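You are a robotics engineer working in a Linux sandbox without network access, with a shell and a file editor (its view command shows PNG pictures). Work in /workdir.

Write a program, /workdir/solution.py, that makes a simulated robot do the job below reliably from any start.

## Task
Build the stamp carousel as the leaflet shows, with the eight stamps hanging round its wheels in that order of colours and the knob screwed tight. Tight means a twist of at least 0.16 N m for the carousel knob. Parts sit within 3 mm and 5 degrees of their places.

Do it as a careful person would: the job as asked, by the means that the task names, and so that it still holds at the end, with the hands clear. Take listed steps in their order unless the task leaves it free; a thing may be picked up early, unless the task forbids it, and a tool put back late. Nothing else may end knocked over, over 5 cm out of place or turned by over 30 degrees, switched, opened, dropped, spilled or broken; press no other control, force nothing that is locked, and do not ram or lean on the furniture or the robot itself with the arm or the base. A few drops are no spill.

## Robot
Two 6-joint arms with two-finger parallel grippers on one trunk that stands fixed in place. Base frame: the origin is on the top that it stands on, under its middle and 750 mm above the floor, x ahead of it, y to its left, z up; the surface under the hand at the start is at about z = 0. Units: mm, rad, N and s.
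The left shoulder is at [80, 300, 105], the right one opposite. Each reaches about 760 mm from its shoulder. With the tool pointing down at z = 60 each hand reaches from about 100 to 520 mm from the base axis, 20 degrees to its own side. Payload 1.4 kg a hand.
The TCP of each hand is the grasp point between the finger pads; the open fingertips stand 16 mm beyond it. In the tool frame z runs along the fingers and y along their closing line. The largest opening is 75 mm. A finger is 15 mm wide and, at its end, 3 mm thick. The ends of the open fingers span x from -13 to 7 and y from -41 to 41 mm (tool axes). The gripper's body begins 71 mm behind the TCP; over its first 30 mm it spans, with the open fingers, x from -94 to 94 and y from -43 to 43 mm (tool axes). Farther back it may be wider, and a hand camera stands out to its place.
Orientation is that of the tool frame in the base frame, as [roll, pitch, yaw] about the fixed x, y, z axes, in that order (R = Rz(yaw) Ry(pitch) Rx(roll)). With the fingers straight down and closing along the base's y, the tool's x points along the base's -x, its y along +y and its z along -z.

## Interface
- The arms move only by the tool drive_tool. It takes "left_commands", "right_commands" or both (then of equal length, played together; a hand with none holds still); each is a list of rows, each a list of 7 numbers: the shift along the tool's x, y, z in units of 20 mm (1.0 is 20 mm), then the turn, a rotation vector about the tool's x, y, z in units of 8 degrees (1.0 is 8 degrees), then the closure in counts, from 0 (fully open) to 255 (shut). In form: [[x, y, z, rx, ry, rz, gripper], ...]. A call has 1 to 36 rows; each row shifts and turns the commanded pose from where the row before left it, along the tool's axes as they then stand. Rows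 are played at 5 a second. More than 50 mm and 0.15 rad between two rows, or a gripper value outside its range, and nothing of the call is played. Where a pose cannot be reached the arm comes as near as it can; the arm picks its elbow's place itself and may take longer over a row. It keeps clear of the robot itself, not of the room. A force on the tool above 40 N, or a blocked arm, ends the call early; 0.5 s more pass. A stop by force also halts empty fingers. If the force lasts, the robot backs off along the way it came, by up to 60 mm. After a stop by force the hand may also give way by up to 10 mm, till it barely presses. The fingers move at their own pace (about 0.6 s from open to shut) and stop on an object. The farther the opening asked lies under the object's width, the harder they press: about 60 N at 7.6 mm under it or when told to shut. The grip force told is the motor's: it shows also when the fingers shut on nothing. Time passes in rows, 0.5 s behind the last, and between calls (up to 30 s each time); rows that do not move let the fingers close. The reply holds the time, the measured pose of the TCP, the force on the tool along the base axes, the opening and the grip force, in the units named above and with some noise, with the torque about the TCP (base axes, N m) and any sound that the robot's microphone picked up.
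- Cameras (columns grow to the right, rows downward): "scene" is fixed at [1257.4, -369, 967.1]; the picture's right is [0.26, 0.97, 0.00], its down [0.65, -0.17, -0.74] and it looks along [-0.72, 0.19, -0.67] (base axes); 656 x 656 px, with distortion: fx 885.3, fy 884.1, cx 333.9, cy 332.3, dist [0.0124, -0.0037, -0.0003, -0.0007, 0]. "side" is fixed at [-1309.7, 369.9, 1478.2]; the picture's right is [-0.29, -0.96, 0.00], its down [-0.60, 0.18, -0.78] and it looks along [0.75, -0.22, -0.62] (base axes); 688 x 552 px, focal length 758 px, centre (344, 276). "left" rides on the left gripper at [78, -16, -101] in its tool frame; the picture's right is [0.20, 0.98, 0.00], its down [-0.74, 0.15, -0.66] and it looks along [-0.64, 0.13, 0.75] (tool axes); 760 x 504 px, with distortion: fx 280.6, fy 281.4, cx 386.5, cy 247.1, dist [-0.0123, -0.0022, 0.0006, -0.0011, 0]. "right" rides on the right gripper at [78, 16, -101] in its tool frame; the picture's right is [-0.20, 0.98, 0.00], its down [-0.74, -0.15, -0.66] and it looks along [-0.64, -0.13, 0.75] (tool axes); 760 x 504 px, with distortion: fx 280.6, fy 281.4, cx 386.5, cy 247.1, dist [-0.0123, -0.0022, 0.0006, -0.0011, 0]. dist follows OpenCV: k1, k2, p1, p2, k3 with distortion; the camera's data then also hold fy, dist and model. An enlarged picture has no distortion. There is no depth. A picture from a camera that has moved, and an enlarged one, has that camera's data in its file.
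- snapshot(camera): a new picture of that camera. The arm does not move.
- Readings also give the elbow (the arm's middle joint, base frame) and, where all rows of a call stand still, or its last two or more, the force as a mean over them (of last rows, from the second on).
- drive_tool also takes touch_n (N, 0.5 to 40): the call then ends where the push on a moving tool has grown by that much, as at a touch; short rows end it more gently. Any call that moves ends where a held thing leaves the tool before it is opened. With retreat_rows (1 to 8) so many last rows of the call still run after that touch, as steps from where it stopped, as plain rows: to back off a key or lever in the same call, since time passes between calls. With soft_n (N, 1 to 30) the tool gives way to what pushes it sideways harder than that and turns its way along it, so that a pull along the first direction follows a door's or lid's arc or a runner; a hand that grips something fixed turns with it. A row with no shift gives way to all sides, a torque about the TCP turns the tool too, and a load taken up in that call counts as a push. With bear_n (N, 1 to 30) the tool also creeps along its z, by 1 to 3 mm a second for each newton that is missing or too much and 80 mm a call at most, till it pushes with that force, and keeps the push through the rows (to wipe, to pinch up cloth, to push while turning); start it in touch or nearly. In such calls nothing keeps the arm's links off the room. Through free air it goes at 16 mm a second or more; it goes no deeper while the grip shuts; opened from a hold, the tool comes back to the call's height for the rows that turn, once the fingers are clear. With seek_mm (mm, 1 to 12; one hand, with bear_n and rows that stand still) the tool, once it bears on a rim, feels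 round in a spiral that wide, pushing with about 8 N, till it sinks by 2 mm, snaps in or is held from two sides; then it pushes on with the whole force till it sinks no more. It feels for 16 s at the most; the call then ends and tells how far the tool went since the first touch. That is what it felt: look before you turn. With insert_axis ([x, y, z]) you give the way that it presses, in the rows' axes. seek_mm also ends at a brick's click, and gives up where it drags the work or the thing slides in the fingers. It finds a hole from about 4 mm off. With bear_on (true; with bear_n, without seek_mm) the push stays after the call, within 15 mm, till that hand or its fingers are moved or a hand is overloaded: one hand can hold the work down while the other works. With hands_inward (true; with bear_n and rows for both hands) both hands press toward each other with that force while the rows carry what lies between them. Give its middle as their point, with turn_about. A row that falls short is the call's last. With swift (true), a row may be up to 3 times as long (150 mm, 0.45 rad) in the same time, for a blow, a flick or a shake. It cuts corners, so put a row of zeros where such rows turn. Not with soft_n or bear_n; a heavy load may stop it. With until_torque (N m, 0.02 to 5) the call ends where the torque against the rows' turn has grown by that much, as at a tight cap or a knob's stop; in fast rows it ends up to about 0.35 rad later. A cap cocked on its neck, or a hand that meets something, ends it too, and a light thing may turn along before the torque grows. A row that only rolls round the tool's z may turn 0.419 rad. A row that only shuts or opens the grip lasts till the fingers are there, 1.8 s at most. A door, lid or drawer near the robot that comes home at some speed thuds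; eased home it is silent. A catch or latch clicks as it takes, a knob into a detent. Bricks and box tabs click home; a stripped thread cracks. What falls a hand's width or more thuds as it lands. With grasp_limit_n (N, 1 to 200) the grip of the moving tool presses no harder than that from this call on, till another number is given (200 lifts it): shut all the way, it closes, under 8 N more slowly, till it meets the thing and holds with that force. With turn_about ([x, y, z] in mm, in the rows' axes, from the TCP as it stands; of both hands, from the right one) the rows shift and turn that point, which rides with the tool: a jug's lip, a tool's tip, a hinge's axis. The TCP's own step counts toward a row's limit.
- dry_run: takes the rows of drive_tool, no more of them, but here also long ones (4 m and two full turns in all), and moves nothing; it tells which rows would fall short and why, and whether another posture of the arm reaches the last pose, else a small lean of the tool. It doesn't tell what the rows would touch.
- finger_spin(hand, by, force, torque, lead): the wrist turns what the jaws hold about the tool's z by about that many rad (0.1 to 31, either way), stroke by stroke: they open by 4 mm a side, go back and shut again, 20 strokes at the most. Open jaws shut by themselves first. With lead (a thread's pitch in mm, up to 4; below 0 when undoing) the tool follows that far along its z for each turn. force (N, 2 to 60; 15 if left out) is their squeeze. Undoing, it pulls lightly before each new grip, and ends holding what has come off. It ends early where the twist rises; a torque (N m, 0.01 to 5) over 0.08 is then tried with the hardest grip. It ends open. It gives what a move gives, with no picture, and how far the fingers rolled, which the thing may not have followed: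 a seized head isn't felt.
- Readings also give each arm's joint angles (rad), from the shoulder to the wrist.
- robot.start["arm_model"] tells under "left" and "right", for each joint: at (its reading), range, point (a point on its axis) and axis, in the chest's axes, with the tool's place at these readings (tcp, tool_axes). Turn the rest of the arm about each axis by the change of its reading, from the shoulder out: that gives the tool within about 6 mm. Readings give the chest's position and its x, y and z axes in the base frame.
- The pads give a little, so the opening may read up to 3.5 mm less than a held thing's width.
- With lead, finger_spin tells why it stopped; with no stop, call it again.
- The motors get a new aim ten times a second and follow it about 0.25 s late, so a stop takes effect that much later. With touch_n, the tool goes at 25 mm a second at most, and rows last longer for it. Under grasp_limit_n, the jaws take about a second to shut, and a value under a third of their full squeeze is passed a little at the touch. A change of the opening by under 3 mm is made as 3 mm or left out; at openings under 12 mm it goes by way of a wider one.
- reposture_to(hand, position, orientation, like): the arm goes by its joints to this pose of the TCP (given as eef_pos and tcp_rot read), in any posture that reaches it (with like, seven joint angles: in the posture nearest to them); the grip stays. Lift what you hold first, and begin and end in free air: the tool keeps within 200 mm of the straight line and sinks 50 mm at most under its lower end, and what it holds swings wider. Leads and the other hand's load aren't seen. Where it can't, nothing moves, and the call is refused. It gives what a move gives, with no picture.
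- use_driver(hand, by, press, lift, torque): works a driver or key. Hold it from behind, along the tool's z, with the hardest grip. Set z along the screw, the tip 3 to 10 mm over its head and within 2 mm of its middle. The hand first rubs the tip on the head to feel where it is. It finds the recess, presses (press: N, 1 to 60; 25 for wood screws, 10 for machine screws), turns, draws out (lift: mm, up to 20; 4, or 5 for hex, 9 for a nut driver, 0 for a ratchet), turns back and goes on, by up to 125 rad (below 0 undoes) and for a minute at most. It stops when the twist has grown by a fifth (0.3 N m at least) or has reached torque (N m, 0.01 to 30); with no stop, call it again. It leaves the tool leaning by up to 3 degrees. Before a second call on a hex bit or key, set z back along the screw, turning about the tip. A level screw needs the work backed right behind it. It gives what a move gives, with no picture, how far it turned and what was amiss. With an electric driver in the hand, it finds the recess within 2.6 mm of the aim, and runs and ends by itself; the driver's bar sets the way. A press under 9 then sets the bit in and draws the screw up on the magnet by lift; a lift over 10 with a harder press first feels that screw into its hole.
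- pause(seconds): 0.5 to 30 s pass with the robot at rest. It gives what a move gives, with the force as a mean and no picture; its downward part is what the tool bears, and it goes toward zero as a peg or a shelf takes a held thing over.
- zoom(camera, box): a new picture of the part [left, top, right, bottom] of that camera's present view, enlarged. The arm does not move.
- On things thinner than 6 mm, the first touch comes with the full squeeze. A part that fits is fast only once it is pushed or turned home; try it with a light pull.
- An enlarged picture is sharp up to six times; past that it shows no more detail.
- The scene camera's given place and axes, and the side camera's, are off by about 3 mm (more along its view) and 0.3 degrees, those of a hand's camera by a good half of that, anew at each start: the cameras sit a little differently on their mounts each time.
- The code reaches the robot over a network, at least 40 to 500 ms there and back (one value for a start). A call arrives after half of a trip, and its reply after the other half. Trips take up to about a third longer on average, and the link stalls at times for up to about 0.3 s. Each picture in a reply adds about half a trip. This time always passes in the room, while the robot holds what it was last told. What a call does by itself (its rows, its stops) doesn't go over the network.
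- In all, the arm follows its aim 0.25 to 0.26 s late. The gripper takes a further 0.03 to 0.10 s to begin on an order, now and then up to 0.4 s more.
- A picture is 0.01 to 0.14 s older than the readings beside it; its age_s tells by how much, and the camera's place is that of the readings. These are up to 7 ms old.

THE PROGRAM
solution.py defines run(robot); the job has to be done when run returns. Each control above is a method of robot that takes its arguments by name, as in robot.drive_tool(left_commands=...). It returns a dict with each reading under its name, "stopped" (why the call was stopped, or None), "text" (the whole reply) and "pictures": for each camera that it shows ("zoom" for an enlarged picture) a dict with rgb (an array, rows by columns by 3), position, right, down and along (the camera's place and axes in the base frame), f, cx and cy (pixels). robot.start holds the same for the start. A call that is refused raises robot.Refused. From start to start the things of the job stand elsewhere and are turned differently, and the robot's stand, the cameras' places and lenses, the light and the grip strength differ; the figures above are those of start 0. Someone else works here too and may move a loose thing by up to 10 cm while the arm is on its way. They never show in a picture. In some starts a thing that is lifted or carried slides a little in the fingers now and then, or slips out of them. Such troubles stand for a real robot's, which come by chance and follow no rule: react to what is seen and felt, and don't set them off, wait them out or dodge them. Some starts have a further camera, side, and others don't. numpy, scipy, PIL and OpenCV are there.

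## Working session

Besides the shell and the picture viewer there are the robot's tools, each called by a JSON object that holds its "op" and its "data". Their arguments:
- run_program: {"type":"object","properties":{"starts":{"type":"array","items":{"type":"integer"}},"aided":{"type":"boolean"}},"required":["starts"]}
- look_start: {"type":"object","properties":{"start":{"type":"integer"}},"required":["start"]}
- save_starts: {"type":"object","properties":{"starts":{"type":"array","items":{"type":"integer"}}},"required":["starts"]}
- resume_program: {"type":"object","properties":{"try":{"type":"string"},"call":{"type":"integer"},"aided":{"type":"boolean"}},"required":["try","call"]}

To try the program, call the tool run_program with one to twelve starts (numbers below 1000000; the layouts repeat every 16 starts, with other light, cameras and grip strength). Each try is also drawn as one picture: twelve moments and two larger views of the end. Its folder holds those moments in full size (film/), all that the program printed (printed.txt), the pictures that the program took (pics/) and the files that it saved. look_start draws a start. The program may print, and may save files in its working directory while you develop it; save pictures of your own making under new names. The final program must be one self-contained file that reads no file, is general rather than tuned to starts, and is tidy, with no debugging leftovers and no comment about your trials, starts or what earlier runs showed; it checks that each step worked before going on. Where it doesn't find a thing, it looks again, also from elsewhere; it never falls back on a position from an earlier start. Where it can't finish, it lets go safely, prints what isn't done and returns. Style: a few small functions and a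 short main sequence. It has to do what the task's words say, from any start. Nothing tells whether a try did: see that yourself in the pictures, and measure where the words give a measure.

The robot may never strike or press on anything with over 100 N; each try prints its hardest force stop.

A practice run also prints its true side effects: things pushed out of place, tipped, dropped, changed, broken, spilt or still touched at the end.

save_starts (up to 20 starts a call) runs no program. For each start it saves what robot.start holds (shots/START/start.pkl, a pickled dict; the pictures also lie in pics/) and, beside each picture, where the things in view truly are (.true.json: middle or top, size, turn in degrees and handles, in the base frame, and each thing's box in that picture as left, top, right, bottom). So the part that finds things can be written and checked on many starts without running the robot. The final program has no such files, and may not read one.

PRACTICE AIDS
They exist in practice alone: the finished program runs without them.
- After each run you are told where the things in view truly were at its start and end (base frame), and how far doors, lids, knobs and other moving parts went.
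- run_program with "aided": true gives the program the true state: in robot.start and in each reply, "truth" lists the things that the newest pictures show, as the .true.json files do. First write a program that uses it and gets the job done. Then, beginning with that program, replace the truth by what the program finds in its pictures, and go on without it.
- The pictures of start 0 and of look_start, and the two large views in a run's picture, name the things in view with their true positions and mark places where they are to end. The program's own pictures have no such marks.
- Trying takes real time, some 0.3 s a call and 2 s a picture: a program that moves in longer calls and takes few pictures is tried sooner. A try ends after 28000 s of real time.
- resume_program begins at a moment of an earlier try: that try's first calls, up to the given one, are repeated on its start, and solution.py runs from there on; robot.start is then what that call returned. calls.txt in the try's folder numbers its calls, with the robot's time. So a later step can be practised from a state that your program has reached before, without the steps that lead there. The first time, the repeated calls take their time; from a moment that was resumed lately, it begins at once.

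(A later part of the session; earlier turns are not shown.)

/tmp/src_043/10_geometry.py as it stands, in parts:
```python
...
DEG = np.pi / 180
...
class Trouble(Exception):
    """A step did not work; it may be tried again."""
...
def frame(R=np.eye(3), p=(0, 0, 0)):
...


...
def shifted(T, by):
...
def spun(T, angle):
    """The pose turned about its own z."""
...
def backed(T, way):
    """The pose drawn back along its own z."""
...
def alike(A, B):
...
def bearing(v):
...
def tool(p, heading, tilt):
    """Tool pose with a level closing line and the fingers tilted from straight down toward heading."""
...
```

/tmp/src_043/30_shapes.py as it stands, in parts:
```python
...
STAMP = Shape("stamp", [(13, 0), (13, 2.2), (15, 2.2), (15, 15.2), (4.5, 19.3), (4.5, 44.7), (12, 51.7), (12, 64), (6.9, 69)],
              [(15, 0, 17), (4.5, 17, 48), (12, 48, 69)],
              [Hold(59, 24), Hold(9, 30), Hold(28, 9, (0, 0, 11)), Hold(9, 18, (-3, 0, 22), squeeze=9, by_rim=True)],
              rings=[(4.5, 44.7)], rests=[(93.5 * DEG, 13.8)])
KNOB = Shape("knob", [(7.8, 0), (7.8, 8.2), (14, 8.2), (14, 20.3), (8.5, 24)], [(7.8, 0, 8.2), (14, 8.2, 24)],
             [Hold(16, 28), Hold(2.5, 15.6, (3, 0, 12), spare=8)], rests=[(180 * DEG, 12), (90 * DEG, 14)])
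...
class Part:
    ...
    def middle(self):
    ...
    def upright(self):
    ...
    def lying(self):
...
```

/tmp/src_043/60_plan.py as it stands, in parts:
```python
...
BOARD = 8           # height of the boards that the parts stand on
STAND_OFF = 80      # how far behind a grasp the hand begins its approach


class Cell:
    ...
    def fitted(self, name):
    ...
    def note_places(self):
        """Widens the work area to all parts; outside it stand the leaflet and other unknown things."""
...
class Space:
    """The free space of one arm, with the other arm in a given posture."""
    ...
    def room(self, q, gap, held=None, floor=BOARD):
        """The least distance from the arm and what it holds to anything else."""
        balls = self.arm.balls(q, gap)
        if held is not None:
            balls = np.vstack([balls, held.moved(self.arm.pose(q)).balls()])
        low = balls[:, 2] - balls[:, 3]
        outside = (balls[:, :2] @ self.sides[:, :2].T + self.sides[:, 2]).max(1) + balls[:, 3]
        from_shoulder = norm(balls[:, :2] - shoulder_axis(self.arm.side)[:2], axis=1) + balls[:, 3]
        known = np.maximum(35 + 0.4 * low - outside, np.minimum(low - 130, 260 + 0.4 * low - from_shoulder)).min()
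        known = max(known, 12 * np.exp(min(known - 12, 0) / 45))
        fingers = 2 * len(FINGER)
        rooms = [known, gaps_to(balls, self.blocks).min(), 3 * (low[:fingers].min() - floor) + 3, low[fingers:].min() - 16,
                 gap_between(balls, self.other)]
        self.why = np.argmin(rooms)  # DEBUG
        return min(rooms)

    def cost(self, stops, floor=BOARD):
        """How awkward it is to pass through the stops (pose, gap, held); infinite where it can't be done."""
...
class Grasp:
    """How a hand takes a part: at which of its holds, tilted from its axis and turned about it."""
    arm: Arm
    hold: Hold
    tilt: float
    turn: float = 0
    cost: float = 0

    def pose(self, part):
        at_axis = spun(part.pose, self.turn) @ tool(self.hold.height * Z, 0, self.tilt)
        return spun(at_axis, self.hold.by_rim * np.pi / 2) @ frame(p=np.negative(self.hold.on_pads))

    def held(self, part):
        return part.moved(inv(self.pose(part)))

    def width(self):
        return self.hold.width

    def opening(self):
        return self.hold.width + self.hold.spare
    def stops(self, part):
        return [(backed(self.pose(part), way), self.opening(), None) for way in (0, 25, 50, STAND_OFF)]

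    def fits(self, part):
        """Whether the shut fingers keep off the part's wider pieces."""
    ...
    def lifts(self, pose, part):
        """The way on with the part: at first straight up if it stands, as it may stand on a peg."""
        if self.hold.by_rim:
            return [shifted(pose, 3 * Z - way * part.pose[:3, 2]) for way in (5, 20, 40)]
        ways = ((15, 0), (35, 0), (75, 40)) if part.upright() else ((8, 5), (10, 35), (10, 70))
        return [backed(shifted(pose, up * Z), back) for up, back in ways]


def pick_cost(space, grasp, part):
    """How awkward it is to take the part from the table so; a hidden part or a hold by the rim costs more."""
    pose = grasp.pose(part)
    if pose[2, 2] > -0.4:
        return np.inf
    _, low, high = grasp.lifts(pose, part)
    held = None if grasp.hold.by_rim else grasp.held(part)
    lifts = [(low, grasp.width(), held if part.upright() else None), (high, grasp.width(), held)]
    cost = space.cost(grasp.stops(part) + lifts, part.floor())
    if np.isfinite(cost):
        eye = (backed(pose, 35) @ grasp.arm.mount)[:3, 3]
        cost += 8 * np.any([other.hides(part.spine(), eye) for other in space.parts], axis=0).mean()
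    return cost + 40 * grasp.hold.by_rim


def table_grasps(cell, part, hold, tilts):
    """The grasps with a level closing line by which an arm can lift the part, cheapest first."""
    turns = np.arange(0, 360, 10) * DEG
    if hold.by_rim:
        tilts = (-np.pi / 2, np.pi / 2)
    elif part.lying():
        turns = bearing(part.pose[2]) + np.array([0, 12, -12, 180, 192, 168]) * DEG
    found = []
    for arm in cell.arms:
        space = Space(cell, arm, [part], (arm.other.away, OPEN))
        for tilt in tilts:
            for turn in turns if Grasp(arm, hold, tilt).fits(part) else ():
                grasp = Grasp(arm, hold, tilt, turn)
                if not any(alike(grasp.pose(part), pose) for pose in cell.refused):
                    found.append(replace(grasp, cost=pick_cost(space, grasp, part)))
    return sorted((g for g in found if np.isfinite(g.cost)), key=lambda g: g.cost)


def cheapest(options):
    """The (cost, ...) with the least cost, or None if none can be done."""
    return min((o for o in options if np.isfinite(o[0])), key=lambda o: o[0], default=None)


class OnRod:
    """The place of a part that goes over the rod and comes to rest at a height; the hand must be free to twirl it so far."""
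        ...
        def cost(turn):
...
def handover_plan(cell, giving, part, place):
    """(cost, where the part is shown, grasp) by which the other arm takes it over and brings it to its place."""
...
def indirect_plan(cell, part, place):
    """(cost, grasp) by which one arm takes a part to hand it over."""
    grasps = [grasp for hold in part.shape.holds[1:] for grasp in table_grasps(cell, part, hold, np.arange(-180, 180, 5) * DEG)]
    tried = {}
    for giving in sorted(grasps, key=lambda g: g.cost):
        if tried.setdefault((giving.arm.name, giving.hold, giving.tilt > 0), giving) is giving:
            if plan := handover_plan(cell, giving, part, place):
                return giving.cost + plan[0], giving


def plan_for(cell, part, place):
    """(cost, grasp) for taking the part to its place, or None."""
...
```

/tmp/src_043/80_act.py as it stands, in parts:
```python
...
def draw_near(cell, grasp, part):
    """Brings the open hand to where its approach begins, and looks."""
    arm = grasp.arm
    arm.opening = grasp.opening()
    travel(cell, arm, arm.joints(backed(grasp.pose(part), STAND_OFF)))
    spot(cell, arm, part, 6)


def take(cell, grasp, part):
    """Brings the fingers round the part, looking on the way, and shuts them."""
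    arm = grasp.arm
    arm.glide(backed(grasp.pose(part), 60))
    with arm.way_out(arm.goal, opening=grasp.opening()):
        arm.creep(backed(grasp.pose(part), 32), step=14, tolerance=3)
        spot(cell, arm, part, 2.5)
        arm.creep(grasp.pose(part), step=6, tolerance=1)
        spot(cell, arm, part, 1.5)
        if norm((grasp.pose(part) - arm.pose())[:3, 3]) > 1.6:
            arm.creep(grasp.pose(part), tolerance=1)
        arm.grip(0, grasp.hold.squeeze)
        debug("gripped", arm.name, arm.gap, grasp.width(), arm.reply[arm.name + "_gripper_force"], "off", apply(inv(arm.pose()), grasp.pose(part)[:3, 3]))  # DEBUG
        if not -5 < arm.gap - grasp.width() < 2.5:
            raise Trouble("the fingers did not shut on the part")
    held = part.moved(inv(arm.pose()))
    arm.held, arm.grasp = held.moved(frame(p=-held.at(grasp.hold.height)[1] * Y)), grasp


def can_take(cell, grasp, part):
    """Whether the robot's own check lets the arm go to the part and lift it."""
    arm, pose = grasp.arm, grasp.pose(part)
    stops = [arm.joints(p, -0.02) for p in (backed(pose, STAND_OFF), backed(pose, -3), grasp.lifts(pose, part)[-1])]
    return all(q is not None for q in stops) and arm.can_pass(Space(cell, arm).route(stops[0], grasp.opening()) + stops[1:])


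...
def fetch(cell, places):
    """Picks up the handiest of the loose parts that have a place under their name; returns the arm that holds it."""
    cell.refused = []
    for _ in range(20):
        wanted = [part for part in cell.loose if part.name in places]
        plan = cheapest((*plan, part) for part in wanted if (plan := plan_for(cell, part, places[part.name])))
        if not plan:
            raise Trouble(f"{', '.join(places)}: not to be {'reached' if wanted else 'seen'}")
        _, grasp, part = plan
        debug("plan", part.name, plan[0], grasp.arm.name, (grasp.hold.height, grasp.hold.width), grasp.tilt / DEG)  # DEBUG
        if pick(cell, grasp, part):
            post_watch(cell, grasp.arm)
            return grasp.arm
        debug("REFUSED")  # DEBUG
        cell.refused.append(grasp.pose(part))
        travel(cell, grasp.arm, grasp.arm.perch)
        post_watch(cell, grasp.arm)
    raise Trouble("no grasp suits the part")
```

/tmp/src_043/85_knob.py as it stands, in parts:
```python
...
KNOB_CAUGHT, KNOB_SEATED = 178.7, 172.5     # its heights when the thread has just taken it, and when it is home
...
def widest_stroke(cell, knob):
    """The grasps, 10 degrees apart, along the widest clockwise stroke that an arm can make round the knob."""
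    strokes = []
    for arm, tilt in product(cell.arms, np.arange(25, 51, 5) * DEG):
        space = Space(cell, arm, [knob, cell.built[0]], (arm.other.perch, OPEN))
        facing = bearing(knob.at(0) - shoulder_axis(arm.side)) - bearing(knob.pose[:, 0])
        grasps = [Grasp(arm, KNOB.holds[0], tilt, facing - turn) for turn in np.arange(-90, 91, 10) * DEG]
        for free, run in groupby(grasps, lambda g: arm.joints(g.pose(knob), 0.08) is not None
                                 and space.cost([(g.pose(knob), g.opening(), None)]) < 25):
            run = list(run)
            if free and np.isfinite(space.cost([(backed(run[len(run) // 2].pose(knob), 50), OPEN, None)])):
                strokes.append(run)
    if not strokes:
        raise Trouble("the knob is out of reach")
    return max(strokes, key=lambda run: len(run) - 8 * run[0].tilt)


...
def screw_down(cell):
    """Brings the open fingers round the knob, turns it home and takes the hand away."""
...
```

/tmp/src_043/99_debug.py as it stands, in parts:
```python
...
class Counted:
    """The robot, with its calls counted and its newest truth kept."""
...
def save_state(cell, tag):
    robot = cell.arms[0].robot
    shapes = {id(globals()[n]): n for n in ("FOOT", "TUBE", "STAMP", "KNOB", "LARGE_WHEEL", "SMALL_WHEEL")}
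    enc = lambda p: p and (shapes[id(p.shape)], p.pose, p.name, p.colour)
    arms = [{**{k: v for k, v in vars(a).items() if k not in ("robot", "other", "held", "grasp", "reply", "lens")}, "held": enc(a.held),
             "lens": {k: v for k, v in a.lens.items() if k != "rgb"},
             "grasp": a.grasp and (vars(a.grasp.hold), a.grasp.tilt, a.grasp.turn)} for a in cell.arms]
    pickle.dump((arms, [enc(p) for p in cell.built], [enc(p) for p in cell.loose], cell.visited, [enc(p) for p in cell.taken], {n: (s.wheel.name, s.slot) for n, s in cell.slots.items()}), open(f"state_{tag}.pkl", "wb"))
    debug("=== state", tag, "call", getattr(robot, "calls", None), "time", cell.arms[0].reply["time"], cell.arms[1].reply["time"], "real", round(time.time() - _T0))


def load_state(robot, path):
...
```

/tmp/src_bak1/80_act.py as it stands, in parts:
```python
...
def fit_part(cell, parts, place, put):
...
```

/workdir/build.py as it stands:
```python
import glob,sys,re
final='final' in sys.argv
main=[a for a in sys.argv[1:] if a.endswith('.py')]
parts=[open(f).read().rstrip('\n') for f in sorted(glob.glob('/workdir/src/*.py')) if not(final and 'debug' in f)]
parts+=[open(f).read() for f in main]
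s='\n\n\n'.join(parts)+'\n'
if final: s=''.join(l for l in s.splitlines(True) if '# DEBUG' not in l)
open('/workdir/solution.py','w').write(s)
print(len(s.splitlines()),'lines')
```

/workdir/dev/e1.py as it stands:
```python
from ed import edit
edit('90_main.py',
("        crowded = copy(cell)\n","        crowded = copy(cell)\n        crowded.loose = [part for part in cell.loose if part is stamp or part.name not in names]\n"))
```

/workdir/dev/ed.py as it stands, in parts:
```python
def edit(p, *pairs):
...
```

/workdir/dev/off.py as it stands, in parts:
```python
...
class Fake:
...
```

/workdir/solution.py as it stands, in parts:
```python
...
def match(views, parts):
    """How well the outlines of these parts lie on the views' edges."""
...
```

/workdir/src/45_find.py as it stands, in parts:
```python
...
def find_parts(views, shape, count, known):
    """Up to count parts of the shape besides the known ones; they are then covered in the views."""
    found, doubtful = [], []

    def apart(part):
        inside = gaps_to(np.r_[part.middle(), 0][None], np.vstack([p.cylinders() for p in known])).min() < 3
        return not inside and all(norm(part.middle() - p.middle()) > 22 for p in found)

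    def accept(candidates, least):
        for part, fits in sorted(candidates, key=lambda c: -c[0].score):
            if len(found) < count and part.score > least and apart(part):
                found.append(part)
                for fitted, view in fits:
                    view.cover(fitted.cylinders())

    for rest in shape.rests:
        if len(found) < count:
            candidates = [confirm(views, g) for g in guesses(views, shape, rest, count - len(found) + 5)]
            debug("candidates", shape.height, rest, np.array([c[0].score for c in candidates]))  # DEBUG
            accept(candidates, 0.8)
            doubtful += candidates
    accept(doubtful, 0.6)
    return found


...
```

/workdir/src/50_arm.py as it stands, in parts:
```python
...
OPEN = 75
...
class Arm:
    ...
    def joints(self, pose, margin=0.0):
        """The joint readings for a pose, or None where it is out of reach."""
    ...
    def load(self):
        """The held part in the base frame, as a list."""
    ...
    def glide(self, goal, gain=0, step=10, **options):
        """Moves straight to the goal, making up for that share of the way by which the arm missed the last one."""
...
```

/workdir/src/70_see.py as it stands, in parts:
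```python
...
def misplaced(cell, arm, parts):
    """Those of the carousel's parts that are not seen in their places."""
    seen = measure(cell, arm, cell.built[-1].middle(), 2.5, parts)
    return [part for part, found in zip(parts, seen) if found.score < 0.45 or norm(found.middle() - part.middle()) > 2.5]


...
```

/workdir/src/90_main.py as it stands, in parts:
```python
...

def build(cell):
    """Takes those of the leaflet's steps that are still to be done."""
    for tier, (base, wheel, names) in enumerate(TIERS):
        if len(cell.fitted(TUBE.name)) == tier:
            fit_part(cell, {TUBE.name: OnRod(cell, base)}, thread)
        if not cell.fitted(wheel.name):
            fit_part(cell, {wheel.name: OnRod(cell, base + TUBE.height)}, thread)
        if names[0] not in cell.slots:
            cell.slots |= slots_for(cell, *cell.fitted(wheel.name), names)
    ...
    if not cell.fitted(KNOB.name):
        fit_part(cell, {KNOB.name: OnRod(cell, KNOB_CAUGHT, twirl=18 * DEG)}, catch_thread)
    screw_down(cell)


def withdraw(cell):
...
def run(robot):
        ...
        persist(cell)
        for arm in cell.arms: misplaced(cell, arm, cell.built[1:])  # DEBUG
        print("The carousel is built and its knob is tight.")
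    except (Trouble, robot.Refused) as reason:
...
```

```bash
cd /workdir && python3 - <<'EOF'
import sys; sys.path.insert(0,'dev')
from ed import edit
edit('45_find.py',('''            accept(candidates, 0.8)
''','''            accept(candidates, 0.94 if shape is KNOB else 0.8)
'''))
edit('60_plan.py',
('''STAND_OFF = 80      # how far behind a grasp the hand begins its approach
''',''),
('''low[fingers:].min() - 16,''','''low[fingers:].min() - 16 - min(floor, 0),'''),
('''    cost: float = 0

    def pose(self, part):
        at_axis = spun(part.pose, self.turn) @ tool(self.hold.height * Z, 0, self.tilt)
        return spun(at_axis, self.hold.by_rim * np.pi / 2) @ frame(p=np.negative(self.hold.on_pads))
''','''    cramped: bool = False       # for want of room or reach: by the fingertips, and with shorter ways in and out
    cost: float = 0

    def pose(self, part):
        x, y, depth = self.hold.on_pads
        at_axis = spun(part.pose, self.turn) @ tool(self.hold.height * Z, 0, self.tilt)
        return spun(at_axis, self.hold.by_rim * np.pi / 2) @ frame(p=(-x, -y, -max(depth, 12 * self.cramped)))

    def stand_off(self):
        """How far behind the grasp the hand begins its approach."""
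        return 55 if self.cramped else 80
'''),
('''for way in (0, 25, 50, STAND_OFF)]''','''for way in np.linspace(0, self.stand_off(), 4)]'''),
('''        ways = ((15, 0), (35, 0), (75, 40)) if part.upright() else ((8, 5), (10, 35), (10, 70))
''','''        if part.upright():
            ways = ((12, 0), (27, 0), (60, 60)) if self.cramped else ((15, 0), (35, 0), (75, 40))
        else:
            ways = ((8, 5), (10, 30), (10, self.stand_off() - 10))
'''),
('''a hidden part or a hold by the rim costs more''','''a hidden part or a makeshift grasp costs more'''),
('''    return cost + 40 * grasp.hold.by_rim''','''    return cost + 40 * grasp.hold.by_rim + 15 * grasp.cramped'''),
(('def table_grasps(','def cheapest('),'''def table_grasps(cell, part, hold, tilts):
    """The grasps with a nearly level closing line by which an arm can lift the part, cheapest first."""
    turns = np.arange(0, 360, 10) * DEG
    if hold.by_rim:
        tilts, turns = (-np.pi / 2, np.pi / 2), np.arange(0, 360, 5) * DEG
    elif part.lying():
        turns = bearing(part.pose[2]) + np.add.outer((0, 180), range(-24, 25, 8)).ravel() * DEG
    found = []
    for cramped in (False, True):
        for arm in cell.arms:
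            space = Space(cell, arm, [part], (arm.other.away, OPEN))
            for tilt in np.add.outer(tilts, (0, 1.7 * DEG, 3.3 * DEG) if cramped and part.upright() else 0).ravel():
                for turn in turns if Grasp(arm, hold, tilt, 0, cramped).fits(part) else ():
                    grasp = Grasp(arm, hold, tilt, turn, cramped)
                    if not any(alike(grasp.pose(part), pose) for pose in cell.refused):
                        grasp.cost = pick_cost(space, grasp, part)
                        found += [grasp] if np.isfinite(grasp.cost) else []
        if len(found) > 15:
            break
    return sorted(found, key=lambda g: g.cost)


'''),
('''            if plan := handover_plan(cell, giving, part, place):
''','''            if plan := [30] if giving.hold.by_rim else handover_plan(cell, giving, part, place):
'''))
edit('80_act.py',
('backed(grasp.pose(part), STAND_OFF)))','backed(grasp.pose(part), grasp.stand_off())))'),
('arm.glide(backed(grasp.pose(part), 60))','arm.glide(backed(grasp.pose(part), 0.8 * grasp.stand_off()))'),
('(backed(pose, STAND_OFF), backed','(backed(pose, grasp.stand_off()), backed'),
('grasp.tilt / DEG)  # DEBUG','grasp.tilt / DEG, grasp.turn / DEG, grasp.cramped)  # DEBUG'))
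edit('85_knob.py',
('''        for free, run in groupby(grasps, lambda g: arm.joints(g.pose(knob), 0.08) is not None
                                 and space.cost([(g.pose(knob), g.opening(), None)]) < 25):
''','''        for free, run in groupby(grasps, lambda grasp: easy(space, grasp)):
'''),
('''    strokes = []
''','''    strokes = []

    def easy(space, grasp):
        q = grasp.arm.joints(grasp.pose(knob), 0.13)
        return q is not None and q[2] > 58 * DEG and space.cost([(grasp.pose(knob), grasp.opening(), None)]) < 25

'''))
EOF
sed -i 's/a.grasp.tilt, a.grasp.turn)/a.grasp.tilt, a.grasp.turn, a.grasp.cramped)/' src/99_debug.py; grep -n STAND_OFF src/*; cat dev/p2.py; cd dev; cat > q16.py <<'EOF'
from p1 import *
c=load_state(Fake(st),'/workdir/runs/043_start42/state_trouble0.pkl')
p=[p for p in c.loose if p.name=='blue'][0]
for k in range(14):
    t=time.time(); pl=plan_for(c,p,c.slots['blue'])
    if not pl: break
    g=pl[1]; print(round(pl[0]),g.arm.name,g.hold.height,g.hold.width,round(g.tilt/DEG),round(g.turn/DEG),g.cramped,round(g.cost),round(time.time()-t,1)); c.refused.append(g.pose(p))
c=load_state(Fake(st),'/workdir/runs/043_start40/state_trouble3.pkl'); p=c.loose[0]; P=p.pose
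for d in range(0,24,4):
    p.pose=shifted(P,d*X); c.note_places(); t=time.time(); pl=plan_for(c,p,OnRod(c,KNOB_CAUGHT,18*DEG))
    print(d,pl and (round(pl[0]),round(pl[1].tilt/DEG,1),pl[1].cramped,pl[1].hold.height),round(time.time()-t,1))
for f in sorted(glob.glob('../runs/04*/state_14.pkl')):
    c=load_state(None,f); s=widest_stroke(c,c.fitted('knob')[0]); print(f,s[0].arm.name,s[0].tilt/DEG,len(s))
EOF
python3 q16.py
```

```text
from p1 import *
for s in map(int,sys.argv[1:]):
    c=mk(s); t=time.time(); out=f"{s}"
    for base, wheel, names in ((18, LARGE_WHEEL, ("red", "blue", "green", "yellow", "black")), (95, SMALL_WHEEL, ("orange", "white", "purple")),(172,KNOB,())):
        def do(jobs):
            global out
            plan = cheapest((*plan, part, place) for part, place in jobs if (plan := plan_for(c, part, place)))
            if not plan: out+=' NONE'+str([(p.name,p.middle()[:2].round().tolist()) for p,_ in jobs]); plan=(0,None,*jobs[0])
            else: out+=f" {plan[2].name[:3]}{'' if plan[1].hold==plan[2].shape.holds[0] else '*%d'%plan[1].hold.height}:"+show(plan)
            _,g,p,pl=plan; c.loose.remove(p); p.pose=pl.seat(); c.built.append(p)
        for shape, height in ((TUBE, base), (wheel, base + 55)) if names else ((KNOB,172),):
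            do([(p, OnRod(c, height)) for p in c.loose if p.shape is shape])
        if names:
            slots = slots_for(c, c.built[-1], names)
            for _ in names: do([(p, slots[p.name]) for p in c.loose if p.name in slots])
    print(out,round(time.time()-t),flush=True)
50 left 9 30 -120 -180 False 20 4.9
50 left 9 30 -120 -188 False 22 4.7
52 left 9 30 -120 -172 False 23 5.2
56 left 9 30 -115 -172 False 27 5.8
65 left 9 30 -130 -172 True 36 5.8
67 left 9 30 -130 -180 True 38 6.5
69 left 9 30 -125 -172 True 40 6.7
70 left 9 30 -115 -164 False 40 6.7
70 left 9 30 -115 -180 False 41 6.7
71 left 9 30 -130 -188 True 42 6.5
71 left 9 30 -120 -196 False 42 7.3
80 left 9 30 -125 -180 True 51 7.4
92 left 9 30 -125 -164 True 62 7.2
93 left 9 18 90 15 False 63 6.5
0 (41, np.float64(45.0), False, 16) 4.2
4 (42, np.float64(45.0), False, 16) 3.9
8 (48, np.float64(45.0), True, 16) 4.0
12 (62, np.float64(46.7), True, 16) 4.1
16 (64, np.float64(46.7), True, 16) 3.9
20 None 4.2
../runs/040_start22/state_14.pkl right 35.0 13
../runs/040_start26/state_14.pkl left 35.0 13
../runs/040_start27/state_14.pkl left 29.999999999999996 13
../runs/040_start3/state_14.pkl right 29.999999999999996 11
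../runs/040_start44/state_14.pkl right 40.0 13
../runs/043_start33/state_14.pkl right 35.0 13
../runs/043_start37/state_14.pkl right 40.0 13
../runs/043_start45/state_14.pkl right 29.999999999999996 13
```

```bash
cd /workdir && sed -i 's/    for _ in range(20):/    for _ in range(30):/' src/80_act.py && cat > dev/r_go.py <<'EOF'
def run(robot):
    robot = Counted(robot, 397)
    cell = load_state(robot, "/workdir/runs/043_start42/state_trouble0.pkl")
    fit_part(cell, {"blue": cell.slots["blue"]}, hang)
EOF
python3 build.py dev/r_go.py
```

```text
2061 lines
```

{"op": "resume_program", "data": {"try": "043_start42", "call": 397, "aided": true}}

```text
start 42: the program ran to its end; ended at 742 s after 86 calls; force stops 0; side effects: none; picture: runs/046_start42/film.png
truly, at the start (base frame, mm): carousel foot middle [378.0, 160.0, 91.0], turned -111.0 degrees; spacer tube middle [257.0, 502.0, 28.0], turned -107.0 degrees; large stamp wheel middle [424.0, 347.0, 19.0], turned 10.0 degrees; urgent stamp middle [291.0, -46.0, 43.0], turned -85.0 degrees; shipped stamp middle [135.0, 317.0, 14.0], turned 80.0 degrees; checked stamp middle [232.0, -115.0, 43.0], turned -85.0 degrees; draft stamp middle [264.0, 319.0, 43.0], turned -71.0 degrees; void stamp middle [307.0, 400.0, 43.0], turned 159.0 degrees; spacer tube middle [272.0, -177.0, 36.0], turned -85.0 degrees; small stamp wheel middle [441.0, -22.0, 19.0], turned -8.0 degrees; filed stamp middle [249.0, 386.0, 43.0], turned 7.0 degrees; received stamp middle [384.0, -132.0, 43.0], turned -17.0 degrees; export stamp middle [436.0, -197.0, 43.0], turned -71.0 degrees; carousel knob middle [466.0, -122.0, 20.0], turned -32.0 degrees; ballpoint pen middle [321.0, -270.0, 4.0], turned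 -172.0 degrees; left stamp board middle [365.0, 375.0, 12.0], turned -90.0 degrees
truly, at the end (base frame, mm): carousel foot middle [378.0, 160.0, 91.0], turned -111.0 degrees; spacer tube middle [378.0, 159.0, 46.0], turned -158.0 degrees; large stamp wheel middle [379.0, 160.0, 84.0], turned -33.0 degrees; urgent stamp middle [376.0, 212.0, 65.0], turned -31.0 degrees; shipped stamp middle [328.0, 173.0, 65.0], turned 61.0 degrees; checked stamp middle [349.0, 116.0, 65.0], turned -79.0 degrees; draft stamp middle [411.0, 119.0, 65.0], turned -130.0 degrees; void stamp middle [427.0, 178.0, 65.0], turned 167.0 degrees; spacer tube middle [272.0, -177.0, 36.0], turned -85.0 degrees; small stamp wheel middle [441.0, -22.0, 19.0], turned -8.0 degrees; filed stamp middle [249.0, 386.0, 43.0], turned 7.0 degrees; received stamp middle [384.0, -132.0, 43.0], turned -17.0 degrees; export stamp middle [436.0, -197.0, 43.0], turned -71.0 degrees; carousel knob middle [466.0, -122.0, 20.0], turned -32.0 degrees; right stamp board middle [341.0, -107.0, 12.0], turned -85.0 degrees; left stamp board middle [365.0, 375.0, 12.0], turned -90.0 degrees
```

```bash
cd /workdir && cat runs/046_start42/printed.txt | cut -c1-200; grep -v -E "^route|truth" runs/046_start42/debug.txt | cut -c1-220
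```

```text
plan blue 49.53 left (9, 30) -120.0 -179.68 False
REFUSED
plan blue 50.44 left (9, 30) -120.0 -187.68 False
REFUSED
plan blue 52.23 left (9, 30) -120.0 -171.68 False
REFUSED
plan blue 55.56 left (9, 30) -115.0 -171.68 False
REFUSED
plan blue 65.32 left (9, 30) -130.0 -171.68 True
spot left [0.83 0.45] [-1.42 -2.54  1.59] in hand [19.59 -2.82 80.25] [0.]
  crept 1 1 [1.55 0.21 0.5 ]
spot left [0.84] [ 0.12 -0.64 -0.51] in hand [17.95 -0.22 59.26] [0.]
  crept 5 5 [-0.21  0.49 -0.28]
spot left [0.81] [ 0.25 -0.27 -0.39] in hand [19.52  0.14 28.83] [0.]
gripped left 29.0 30 24.2 off [-0.42  0.74 -0.18]
load left 0.85 [ 0.77  0.18 -0.03] [-0.36 -0.23  1.26]
load left 0.84 [ 0.1  -0.03 -0.07] [ 0.02 -0.35 -0.04]
spot right [0.78] [ 1.76 -1.21 -3.97] in hand [ 14.85  -3.34 105.08] []
  crept 2 2 [-1.05  0.1  -0.17]
spot right [0.79] [ 1.53  2.78 -2.88] in hand [19.99 -2.04 58.78] []
  crept 6 6 [-0.28  0.63 -0.02]
spot right [0.83] [-1.07 -0.73  1.53] in hand [19.8   0.65 21.55] []
  crept 1 5 [-0.11  0.36 -0.2 ]
gripped right 22.8 24 22.8 off [-0.55 -0.88  1.2 ]
load right 0.76 [ 0.24 -0.01 -0.95] [ 0.15  0.9  -0.55]
measure right [0.8  0.86 0.74 0.79] [-0.4 -1.2 -0.3 -0.2  0.   0. ] [0.07] [3.5 0.9 2.5 0.4 0.3 0. ] [-1.9  1.  -3.4 -0.4  0.1  0.4]
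before the slot [53.16  7.46  7.99]
  crept 5 7 [-0.45 -0.27  0.14]
measure right [0.78 0.81 0.74 0.9 ] [ 0.2 -0.8 -0.5  0.2 -0.5  0. ] [0.03] [ 1.1 -1.3  0.2  0.   0.1 -0. ] [-2.8  2.3 -3.6 -0.5  0.1  0.4]
before the slot [29.49 -0.95  7.09]
  crept 2 7 [-0.26 -1.03 -1.34]
  crept 2 2 [1.53 1.75 2.2 ]
  crept 3 3 [-0.05 -0.18 -0.32]
measure right [0.78 0.88 0.66 0.86] [ 0.7  0.3 -0.7 -0.1  0.2 -0.1] [0.72] [-0.5 -0.1 -0.9 -0.   0.   0. ] [-2.8  2.4 -2.8 -0.4 -0.   0.4]
in the slot -1.02 -1.49 7.48 [-0.62 -0.31  0.61]
  crept 2 2 [ 0.13 -0.12 -1.32]
measure right [0.78 0.85 0.   0.  ] [-0.1] [-0.  -0.2  0.7  0.  -0.1 -0. ] [-2.6  2.4 -3.6 -0.4 -0.1  0.5]
   CHECK blue 0.85 0.91 [-0.05 -0.05  0.51] [-0.67 -1.17 -0.01]
=== state 08 call 483 time 706.3 742.1 real 163
```

```bash
cd /workdir && for r in runs/040_* runs/043_start{33,37,45}; do echo $r; grep CHECK $r/debug.txt | tail -26 | python3 -c "
import sys,re
import numpy as np
out=[]
for l in sys.stdin:
    m=re.match(r'\s*CHECK (.*?) ([\d.]+) ([\d.]+) \[(.*?)\] \[(.*?)\]',l)
    d=np.linalg.norm([float(x) for x in m[4].split()])
    if max(float(m[2]),float(m[3]))<0.65 or d>1.5: out.append(f'{m[1]} {m[2]} {m[3]} {d:.1f}')
print('   ',' | '.join(out))"; done; awk 'length>140' solution.py | grep -v DEBUG | wc -l;  awk 'length>130' solution.py | grep -v DEBUG | wc -l; awk 'length>120' solution.py | grep -v DEBUG | wc -l
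```

```text
runs/040_start22
    tube 0.5 0.62 1.4 | blue 0.71 0.93 1.9 | yellow 0.78 0.94 1.7 | red 0.81 0.98 1.6 | tube 0.44 0.5 3.1 | large wheel 0.94 0.96 2.5 | black 0.94 0.85 2.4 | blue 0.93 0.88 2.8 | yellow 0.94 0.75 3.2 | green 0.81 0.94 2.8 | tube 0.95 0.94 2.2 | small wheel 0.92 0.96 2.3 | orange 0.82 0.82 2.3 | purple 0.75 0.8 2.7 | white 0.91 0.89 2.0 | knob 0.82 0.9 2.0
runs/040_start26
    tube 0.0 0.31 0.7 | red 0.91 1.0 1.7 | black 0.56 0.5 1.6 | tube 0.31 0.0 0.7 | red 1.0 0.92 2.4 | black 0.5 0.5 1.6 | orange 0.62 0.8 1.5
runs/040_start27
    tube 0.0 0.44 0.9 | yellow 0.5 0.83 1.8 | orange 0.5 0.83 1.5 | black 0.56 0.94 1.8 | tube 0.44 0.0 2.7 | large wheel 0.93 0.94 2.8 | blue 0.85 0.96 2.2 | yellow 0.84 0.56 2.8 | red 0.0 0.96 2.8 | tube 0.96 0.88 2.7 | small wheel 0.91 0.94 2.6 | orange 0.84 0.5 3.5 | purple 0.88 0.86 2.1 | white 0.72 0.88 3.0 | black 0.88 0.5 3.5 | knob 0.91 0.83 2.9
runs/040_start3
    tube 0.31 0.38 1.2 | tube 0.44 0.31 1.9 | large wheel 0.88 0.9 1.6 | blue 0.77 0.83 1.6 | red 0.44 0.81 2.4 | tube 0.44 0.8 1.9 | small wheel 0.89 0.88 1.6
runs/040_start44
    tube 0.71 0.88 3.5 | large wheel 0.91 0.95 2.7 | red 0.75 0.98 3.6 | black 0.73 0.87 2.2 | blue 0.88 0.89 2.8 | yellow 0.92 0.93 2.8 | green 0.83 0.81 2.7 | tube 0.78 0.87 2.7 | small wheel 0.91 0.9 2.7 | orange 0.81 0.9 2.9 | white 0.44 0.88 3.6 | purple 0.83 0.87 2.4 | knob 0.85 0.87 2.4 | tube 0.75 0.65 2.3 | large wheel 0.95 0.89 1.9 | yellow 0.92 0.9 2.2 | green 0.81 0.82 2.9 | tube 0.92 0.86 2.5 | white 0.9 0.5 1.8 | purple 0.85 0.8 2.5 | knob 0.9 0.83 1.8
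runs/043_start33
    yellow 0.87 0.38 2.0 | tube 0.38 0.65 1.7 | yellow 0.44 0.84 2.9 | purple 0.74 0.87 1.9
runs/043_start37
    tube 0.5 0.44 1.0 | yellow 0.75 1.0 1.7 | white 0.84 0.77 1.7 | large wheel 0.87 0.92 2.3 | black 0.74 0.91 2.4 | blue 0.84 0.95 2.1 | green 1.0 0.56 2.3 | tube 0.73 0.69 2.6 | small wheel 0.87 0.94 2.2 | purple 0.83 0.84 2.1 | orange 0.87 0.86 1.9 | knob 0.77 0.87 2.6 | tube 0.56 0.5 2.9 | yellow 1.0 0.75 3.6 | white 0.77 0.86 3.5
runs/043_start45
    tube 0.44 0.31 0.5 | yellow 0.75 0.89 1.8 | tube 0.25 0.69 3.1 | large wheel 0.91 0.93 2.4 | blue 0.74 0.94 2.5 | yellow 0.88 0.75 2.2 | black 0.92 0.0 2.5 | green 0.8 0.86 2.6 | red 0.69 0.88 2.1 | tube 0.8 0.87 2.8 | small wheel 0.84 0.88 2.1 | purple 0.84 0.88 1.7 | white 0.73 0.82 2.5 | orange 0.79 0.79 1.9 | knob 0.82 0.88 1.9
5
11
40
```

```bash
cd /workdir && python3 - <<'EOF'
import sys; sys.path.insert(0,'dev')
from ed import edit
edit('70_see.py',('''    return [part for part, found in zip(parts, seen) if found.score < 0.45 or norm(found.middle() - part.middle()) > 2.5]
''','''    ways = [found.middle() - part.middle() for part, found in zip(parts, seen)]
    common = np.median(ways, axis=0) if len(parts) > 2 else 0
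    return [part for part, found, way in zip(parts, seen, ways) if found.score < 0.45 or norm(way - common) > 2.5]
'''))
edit('90_main.py',('''    screw_down(cell)
''','''    screw_down(cell)
    inspect(cell)
'''),('''def build(cell):
''','''def inspect(cell):
    """Sees that all the stamps still hang in their slots."""
    doubtful = [part for part in cell.built if part.shape is STAMP]
    for arm in cell.arms:
        if not (doubtful := misplaced(cell, arm, doubtful)):
            return
    raise Trouble(f"{', '.join(part.name for part in doubtful)}: no longer to be seen in place")


def build(cell):
'''),('''        for arm in cell.arms: misplaced(cell, arm, cell.built[1:])  # DEBUG
''',''))
EOF
grep -n -v "# DEBUG" src/[1-9]0*.py src/[4-8]5*.py | awk -F: '{l=$0; sub(/^[^:]*:[^:]*:/,"",l); if (length(l)>120) print $1":"$2":"l}'; cat src/10_geometry.py src/55_calibrate.py; cat build.py
```

```text
src/20_body.py:82:                  + [cylinder(frame(p=(60, y, 0)), *size) for y in (300, -300) for size in ((40, 0, 50), (52, 50, 140))])
src/30_shapes.py:56:                    edges.append((out * r + h * Z + (np.arange(n)[:, None] + 0.5) / n * wall, np.tile(unit(wall), (n, 1))))
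src/30_shapes.py:96:STAMP = Shape("stamp", [(13, 0), (13, 2.2), (15, 2.2), (15, 15.2), (4.5, 19.3), (4.5, 44.7), (12, 51.7), (12, 64), (6.9, 69)],
src/30_shapes.py:102:COLOURS = {"black": (0.39, 0.4, 0.36), "blue": (0.49, 0.81, 1.41), "green": (0.49, 1.4, 0.73), "orange": (1.89, 0.97, 0.31),
src/30_shapes.py:103:           "purple": (0.98, 0.68, 1.32), "red": (1.77, 0.52, 0.41), "white": (1.9, 1.83, 1.69), "yellow": (1.79, 1.46, 0.25)}
src/40_vision.py:45:            around = cv2.dilate(cv2.resize(grey, None, fx=1 / 12, fy=1 / 12, interpolation=cv2.INTER_AREA), np.ones((15, 15)))
src/40_vision.py:116:            rows.append(cv2.remap(self.image, u.astype(np.float32), None, cv2.INTER_LINEAR, borderMode=cv2.BORDER_REPLICATE))
src/40_vision.py:123:        return way[best[1]] + 0.25 * (a - c) / np.minimum(a - 2 * b + c, -1e-6), (merit[best] > 0) * b ** 2 / (b ** 2 + 16)
src/40_vision.py:180:        draws = np.random.default_rng(0).uniform(-2, 2, (2500 if np.sum(norm(freedom.doubt, axis=0) > 1e-5) > 1 else 100, 6))
src/50_arm.py:6:FRICTION = np.array([0.2, 0.55, 0.35, 0.3, 0.3, 0.3]) * DEG     # by at least this much a moving joint trails its command
src/50_arm.py:91:        """Sends the joints along the path, each command leading by the joint's friction; a stop on the way is trouble."""
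src/50_arm.py:123:                self.read(self.robot.reposture_to(hand=self.name, position=told[:3, 3].tolist(), orientation=euler(told),
src/50_arm.py:191:        matched = cv2.warpAffine(second["rgb"], np.c_[scale * np.eye(2), shift], size, None, cv2.INTER_CUBIC, cv2.BORDER_REPLICATE)
src/60_plan.py:52:        rooms = [known, gaps_to(balls, self.blocks).min(), 3 * (low[:fingers].min() - floor) + 3, low[fingers:].min() - 16 - min(floor, 0),
src/60_plan.py:89:            vias = [arm.joints(backed(shifted(arm.pose(q), up * Z), back), 0.02) for up, back in product((0, 50, 110), (0, 50, 100))]
src/60_plan.py:138:        return self.hold.by_rim or not wider or gaps_to(hand_balls(self.arm.side, self.width()), np.array(wider)).min() > 0.5
src/60_plan.py:194:    """The place of a part that goes over the rod and comes to rest at a height; the hand must be free to twirl it so far."""
src/60_plan.py:212:            lows = [spun(self.at(max(ROD_TOP - 10, self.height)), turn + more) @ inv(held.pose) for more in {-self.twirl, self.twirl}]
src/60_plan.py:239:            return space.cost([(poses[0], grasp.width() + 10, None), *((pose, grasp.width(), None) for pose in poses[1:3]),
src/60_plan.py:240:                               (poses[3], grasp.width(), held), *((backed(poses[0], way), grasp.width() + 10, None) for way in (30, 60))])
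src/60_plan.py:285:    grasps = [grasp for hold in part.shape.holds[1:] for grasp in table_grasps(cell, part, hold, np.arange(-180, 180, 5) * DEG)]
src/70_see.py:79:    """Finds the parts that are neither on the carousel nor in a hand; looks again while some are missing or doubtful."""
src/70_see.py:173:        fitting.search(fitting.free(group, foot.at(0), spread([0, 0, 0, 0, 0, 0.02 * reach], foot.pose[:3, :3])), own, second)
src/80_act.py:33:    stops = [arm.joints(p, -0.02) for p in (backed(pose, grasp.stand_off()), backed(pose, -3), grasp.lifts(pose, part)[-1])]
src/80_act.py:34:    return all(q is not None for q in stops) and arm.can_pass(Space(cell, arm).route(stops[0], grasp.opening()) + stops[1:])
src/80_act.py:40:    if min(gap_between(arm.balls(arm.joints(pose), OPEN), other.balls(other.q, OPEN)) for pose, _, _ in grasp.stops(part)) < 70:
src/80_act.py:166:        stops = [(shifted(pose, 30 * Z), arm.gap, arm.held), *((backed(pose, way), arm.grasp.opening(), None) for way in (0, 50))]
src/90_main.py:4:TIERS = ((18, LARGE_WHEEL, ("red", "blue", "green", "yellow", "black")), (95, SMALL_WHEEL, ("orange", "white", "purple")))
src/45_find.py:55:        guesses += [(fits[c], resting(FOOT, FOOT.rests[0], GRID[c], 0).moved(told @ inv(view.pose))) for c in peaks(fits, 2)]
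src/45_find.py:68:    return np.clip(0.3 + 1.4 * share[0] if part.shape is STAMP or part.shape.slots else 0.4 + share[0] - share[1], 0.3, 1)
src/45_find.py:76:    return max(turned, key=lambda w: view.scores(apply(w.pose, points), tangents @ w.pose[:3, :3].T, np.zeros((1, 1, 3)), 2))
src/45_find.py:122:    colour = np.median([view.colour(part.at(59), 6) / (view.colour(part.at(30), 2).mean() + 1) for part, view in fits], axis=0)
src/85_knob.py:8:    """Sets the knob on the rod and turns it with a light push, each time a little aside, till it sinks onto the thread."""
"""Builds the stamp carousel with two arms, guided by their hand cameras.

Lengths are in mm, angles in rad; a pose is a 4 x 4 matrix in the base frame.
"""
from collections import Counter
from contextlib import contextmanager, suppress
from copy import copy
from dataclasses import dataclass, replace
from functools import cache
from itertools import compress, cycle, groupby, product

import cv2
import numpy as np
from numpy.linalg import inv, norm
from scipy.linalg import block_diag
from scipy.ndimage import gaussian_filter1d, maximum_filter
from scipy.optimize import least_squares, linear_sum_assignment
from scipy.spatial import ConvexHull
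from scipy.spatial.distance import cdist

DEG = np.pi / 180
X, Y, Z = np.eye(3)


class Trouble(Exception):
    """A step did not work; it may be tried again."""


# ---------------------------------------------------------------- geometry

def rot(vector):
    return cv2.Rodrigues(np.asarray(vector, float))[0]


def rotvec(matrix):
    return cv2.Rodrigues(np.ascontiguousarray(matrix))[0].ravel()


def euler(R):
    """Roll, pitch and yaw."""
    return [float(a) for a in (np.arctan2(R[2, 1], R[2, 2]), -np.arcsin(R[2, 0]), np.arctan2(R[1, 0], R[0, 0]))]


def unit(v):
    return v / norm(v, axis=-1, keepdims=True)


def frame(R=np.eye(3), p=(0, 0, 0)):
    T = np.eye(4)
    T[:3, :3], T[:3, 3] = R, p
    return T


def apply(T, points):
    return np.asarray(points) @ T[:3, :3].T + T[:3, 3]


def shifted(T, by):
    return frame(T[:3, :3], T[:3, 3] + by)


def twist(x, centre):
    """The motion that turns by x[3:] about centre and shifts by x[:3]."""
    R = rot(x[3:])
    return frame(R, centre + x[:3] - R @ centre)


def spun(T, angle):
    """The pose turned about its own z."""
    return T @ frame(rot(angle * Z))


def backed(T, way):
    """The pose drawn back along its own z."""
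    return shifted(T, -way * T[:3, 2])


def between(A, B, t):
    R = rot(t * rotvec(B[:3, :3] @ A[:3, :3].T)) @ A[:3, :3]
    return frame(R, A[:3, 3] + t * (B[:3, 3] - A[:3, 3]))


def alike(A, B):
    return norm((A - B)[:3, 3]) < 12 and norm((A - B)[:3, :3]) < 0.1


def bearing(v):
    return np.arctan2(v[1], v[0])


def level(angle):
    return np.array([np.cos(angle), np.sin(angle), 0])


def tool(p, heading, tilt):
    """Tool pose with a level closing line and the fingers tilted from straight down toward heading."""
    return frame(rot(heading * Z) @ rot((np.pi - tilt) * Y), p)
# ---------------------------------------------------------------- calibration

# Expected size and spread of an arm's errors: joint offsets, shift of its base, shift and turn of its camera.
ERROR_MEAN = np.r_[np.array([0, 0.3, -0.2, 0, 0, 0]) * DEG, np.zeros(9)]
ERROR_SIGMA = np.r_[np.array([0.4, 0.5, 0.4, 4, 2, 2.5]) * DEG, [30] * 3, 1.2, 1.2, 1.5, [0.2 * DEG] * 3]


def sighting(arm, view, foot):
    return arm, arm.q, apply(inv(view.pose), [foot.at(0), foot.at(ROD_TOP)])


def calibrate(arms, sightings):
    """Sets the arms' errors so that all sightings of the rod show one upright rod on the table; returns its place."""
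    def misfits(x):
        gauge = []
        for arm, error in zip(arms, x[2:].reshape(2, -1) * ERROR_SIGMA + ERROR_MEAN):
            arm.offsets, arm.shift, arm.mount = error[:6], error[6:9], arm.told_mount @ twist(error[9:], np.zeros(3))
            usual = tool([300, 300 * arm.side, 130], 0, 0)
            gauge += [*(arm.pose(inverse(arm.side, usual)) - usual)[:3, 3] / 4]
        rods = [apply(arm.pose(q) @ arm.mount, ends) - [[*x[:2], 0], [*x[:2], ROD_TOP]] for arm, q, ends in sightings]
        return np.r_[np.ravel(rods) / 1.5, x[2:], gauge]

    x = least_squares(misfits, np.r_[300, np.zeros(31)]).x
    worst = abs(misfits(x)[:6 * len(sightings)]).reshape(-1, 6).max(1)
    debug("calibrated", x[:2], worst, *(arm.offsets / DEG for arm in arms))  # DEBUG
    if worst.max() > 5 and len(sightings) > 2:
        del sightings[worst.argmax()]
        return calibrate(arms, sightings)
    return np.array([*x[:2], 0])
import glob,sys,re
final='final' in sys.argv
main=[a for a in sys.argv[1:] if a.endswith('.py')]
parts=[open(f).read().rstrip('\n') for f in sorted(glob.glob('/workdir/src/*.py')) if not(final and 'debug' in f)]
parts+=[open(f).read() for f in main]
s='\n\n\n'.join(parts)+'\n'
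if final: s=''.join(l for l in s.splitlines(True) if '# DEBUG' not in l)
open('/workdir/solution.py','w').write(s)
print(len(s.splitlines()),'lines')
```

```bash
cd /workdir; ls /workdir; ls shots/0/pics; python3 -c "
import json
t=json.load(open('shots/3/pics/000_scene.true.json')); print(t.keys()); print([x for x in t['things'] if 'leaf' in x['name'] or 'stamp' in x['name']][:3])"
```

```text
build.py
dev
pics
runs
shots
solution.py
src
start0
000_left.json
000_left.png
000_left.true.json
000_right.json
000_right.png
000_right.true.json
000_scene.json
000_scene.png
000_scene.true.json
000_side.json
000_side.png
000_side.true.json
dict_keys(['time_s', 'things'])
[{'name': 'large stamp wheel', 'centre': [253.0, 147.0, 19.0], 'size': [140.0, 139.0, 22.0], 'yaw': -45.0, 'tilt': 0, 'foot_top_z': [8.0, 30.0], 'box': [213, 396, 288, 445]}, {'name': 'urgent stamp', 'centre': [455.0, -228.0, 43.0], 'size': [30.0, 30.0, 69.0], 'yaw': -44.0, 'tilt': 0, 'foot_top_z': [8.0, 77.0], 'box': [404, 308, 418, 341]}, {'name': 'shipped stamp', 'centre': [173.0, -25.0, 43.0], 'size': [30.0, 30.0, 69.0], 'yaw': -45.0, 'tilt': 0, 'foot_top_z': [8.0, 77.0], 'box': [344, 400, 360, 437]}]
```

```bash
cd /workdir && cat > /tmp/leaf.py <<'EOF'
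import cv2,glob,numpy as np
ref=cv2.imread('shots/8/pics/000_scene.png')
src=np.float32([[45,150],[168,73],[268,226],[146,391]])
ref=cv2.imread('shots/10/pics/000_scene.png')
# rectified reference from the visible part of the sheet
src=np.float32([[509,42],[750,175],[575,379],[413,204]])*1
H=cv2.getPerspectiveTransform(src,np.float32([[0,0],[700,0],[700,520],[0,520]]))
R=cv2.warpPerspective(ref,H,(700,520),flags=cv2.INTER_CUBIC)
s=cv2.AffineFeature_create(cv2.SIFT_create(),3); k0,d0=s.detectAndCompute(cv2.cvtColor(R,6),None)
out=[]
for f in [f'shots/{i}/pics/000_scene.png' for i in range(16)]:
    im=cv2.resize(cv2.imread(f),None,fx=2,fy=2,interpolation=cv2.INTER_CUBIC)
    k,d=cv2.SIFT_create().detectAndCompute(cv2.cvtColor(im,6),None)
    m=[a for a,b in cv2.BFMatcher().knnMatch(d,d0,k=2) if a.distance<0.85*b.distance]
    if len(m)<8: continue
    H,ok=cv2.findHomography(np.float32([k[a.queryIdx].pt for a in m]),np.float32([k0[a.trainIdx].pt for a in m]),cv2.RANSAC,5)
    if H is None or ok.sum()<12: continue
    w=cv2.warpPerspective(im,H,(700,520),flags=cv2.INTER_CUBIC); cv2.putText(w,f.split('/')[1],(5,500),0,1.2,(0,0,255),3); out.append(cv2.resize(w,(490,364)))
while len(out)%4: out.append(out[0]*0)
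cv2.imwrite('/tmp/m.jpg',np.vstack([np.hstack(out[i:i+4]) for i in range(0,len(out),4)]))
EOF
python3 /tmp/leaf.py
```

```text
(no output)
```

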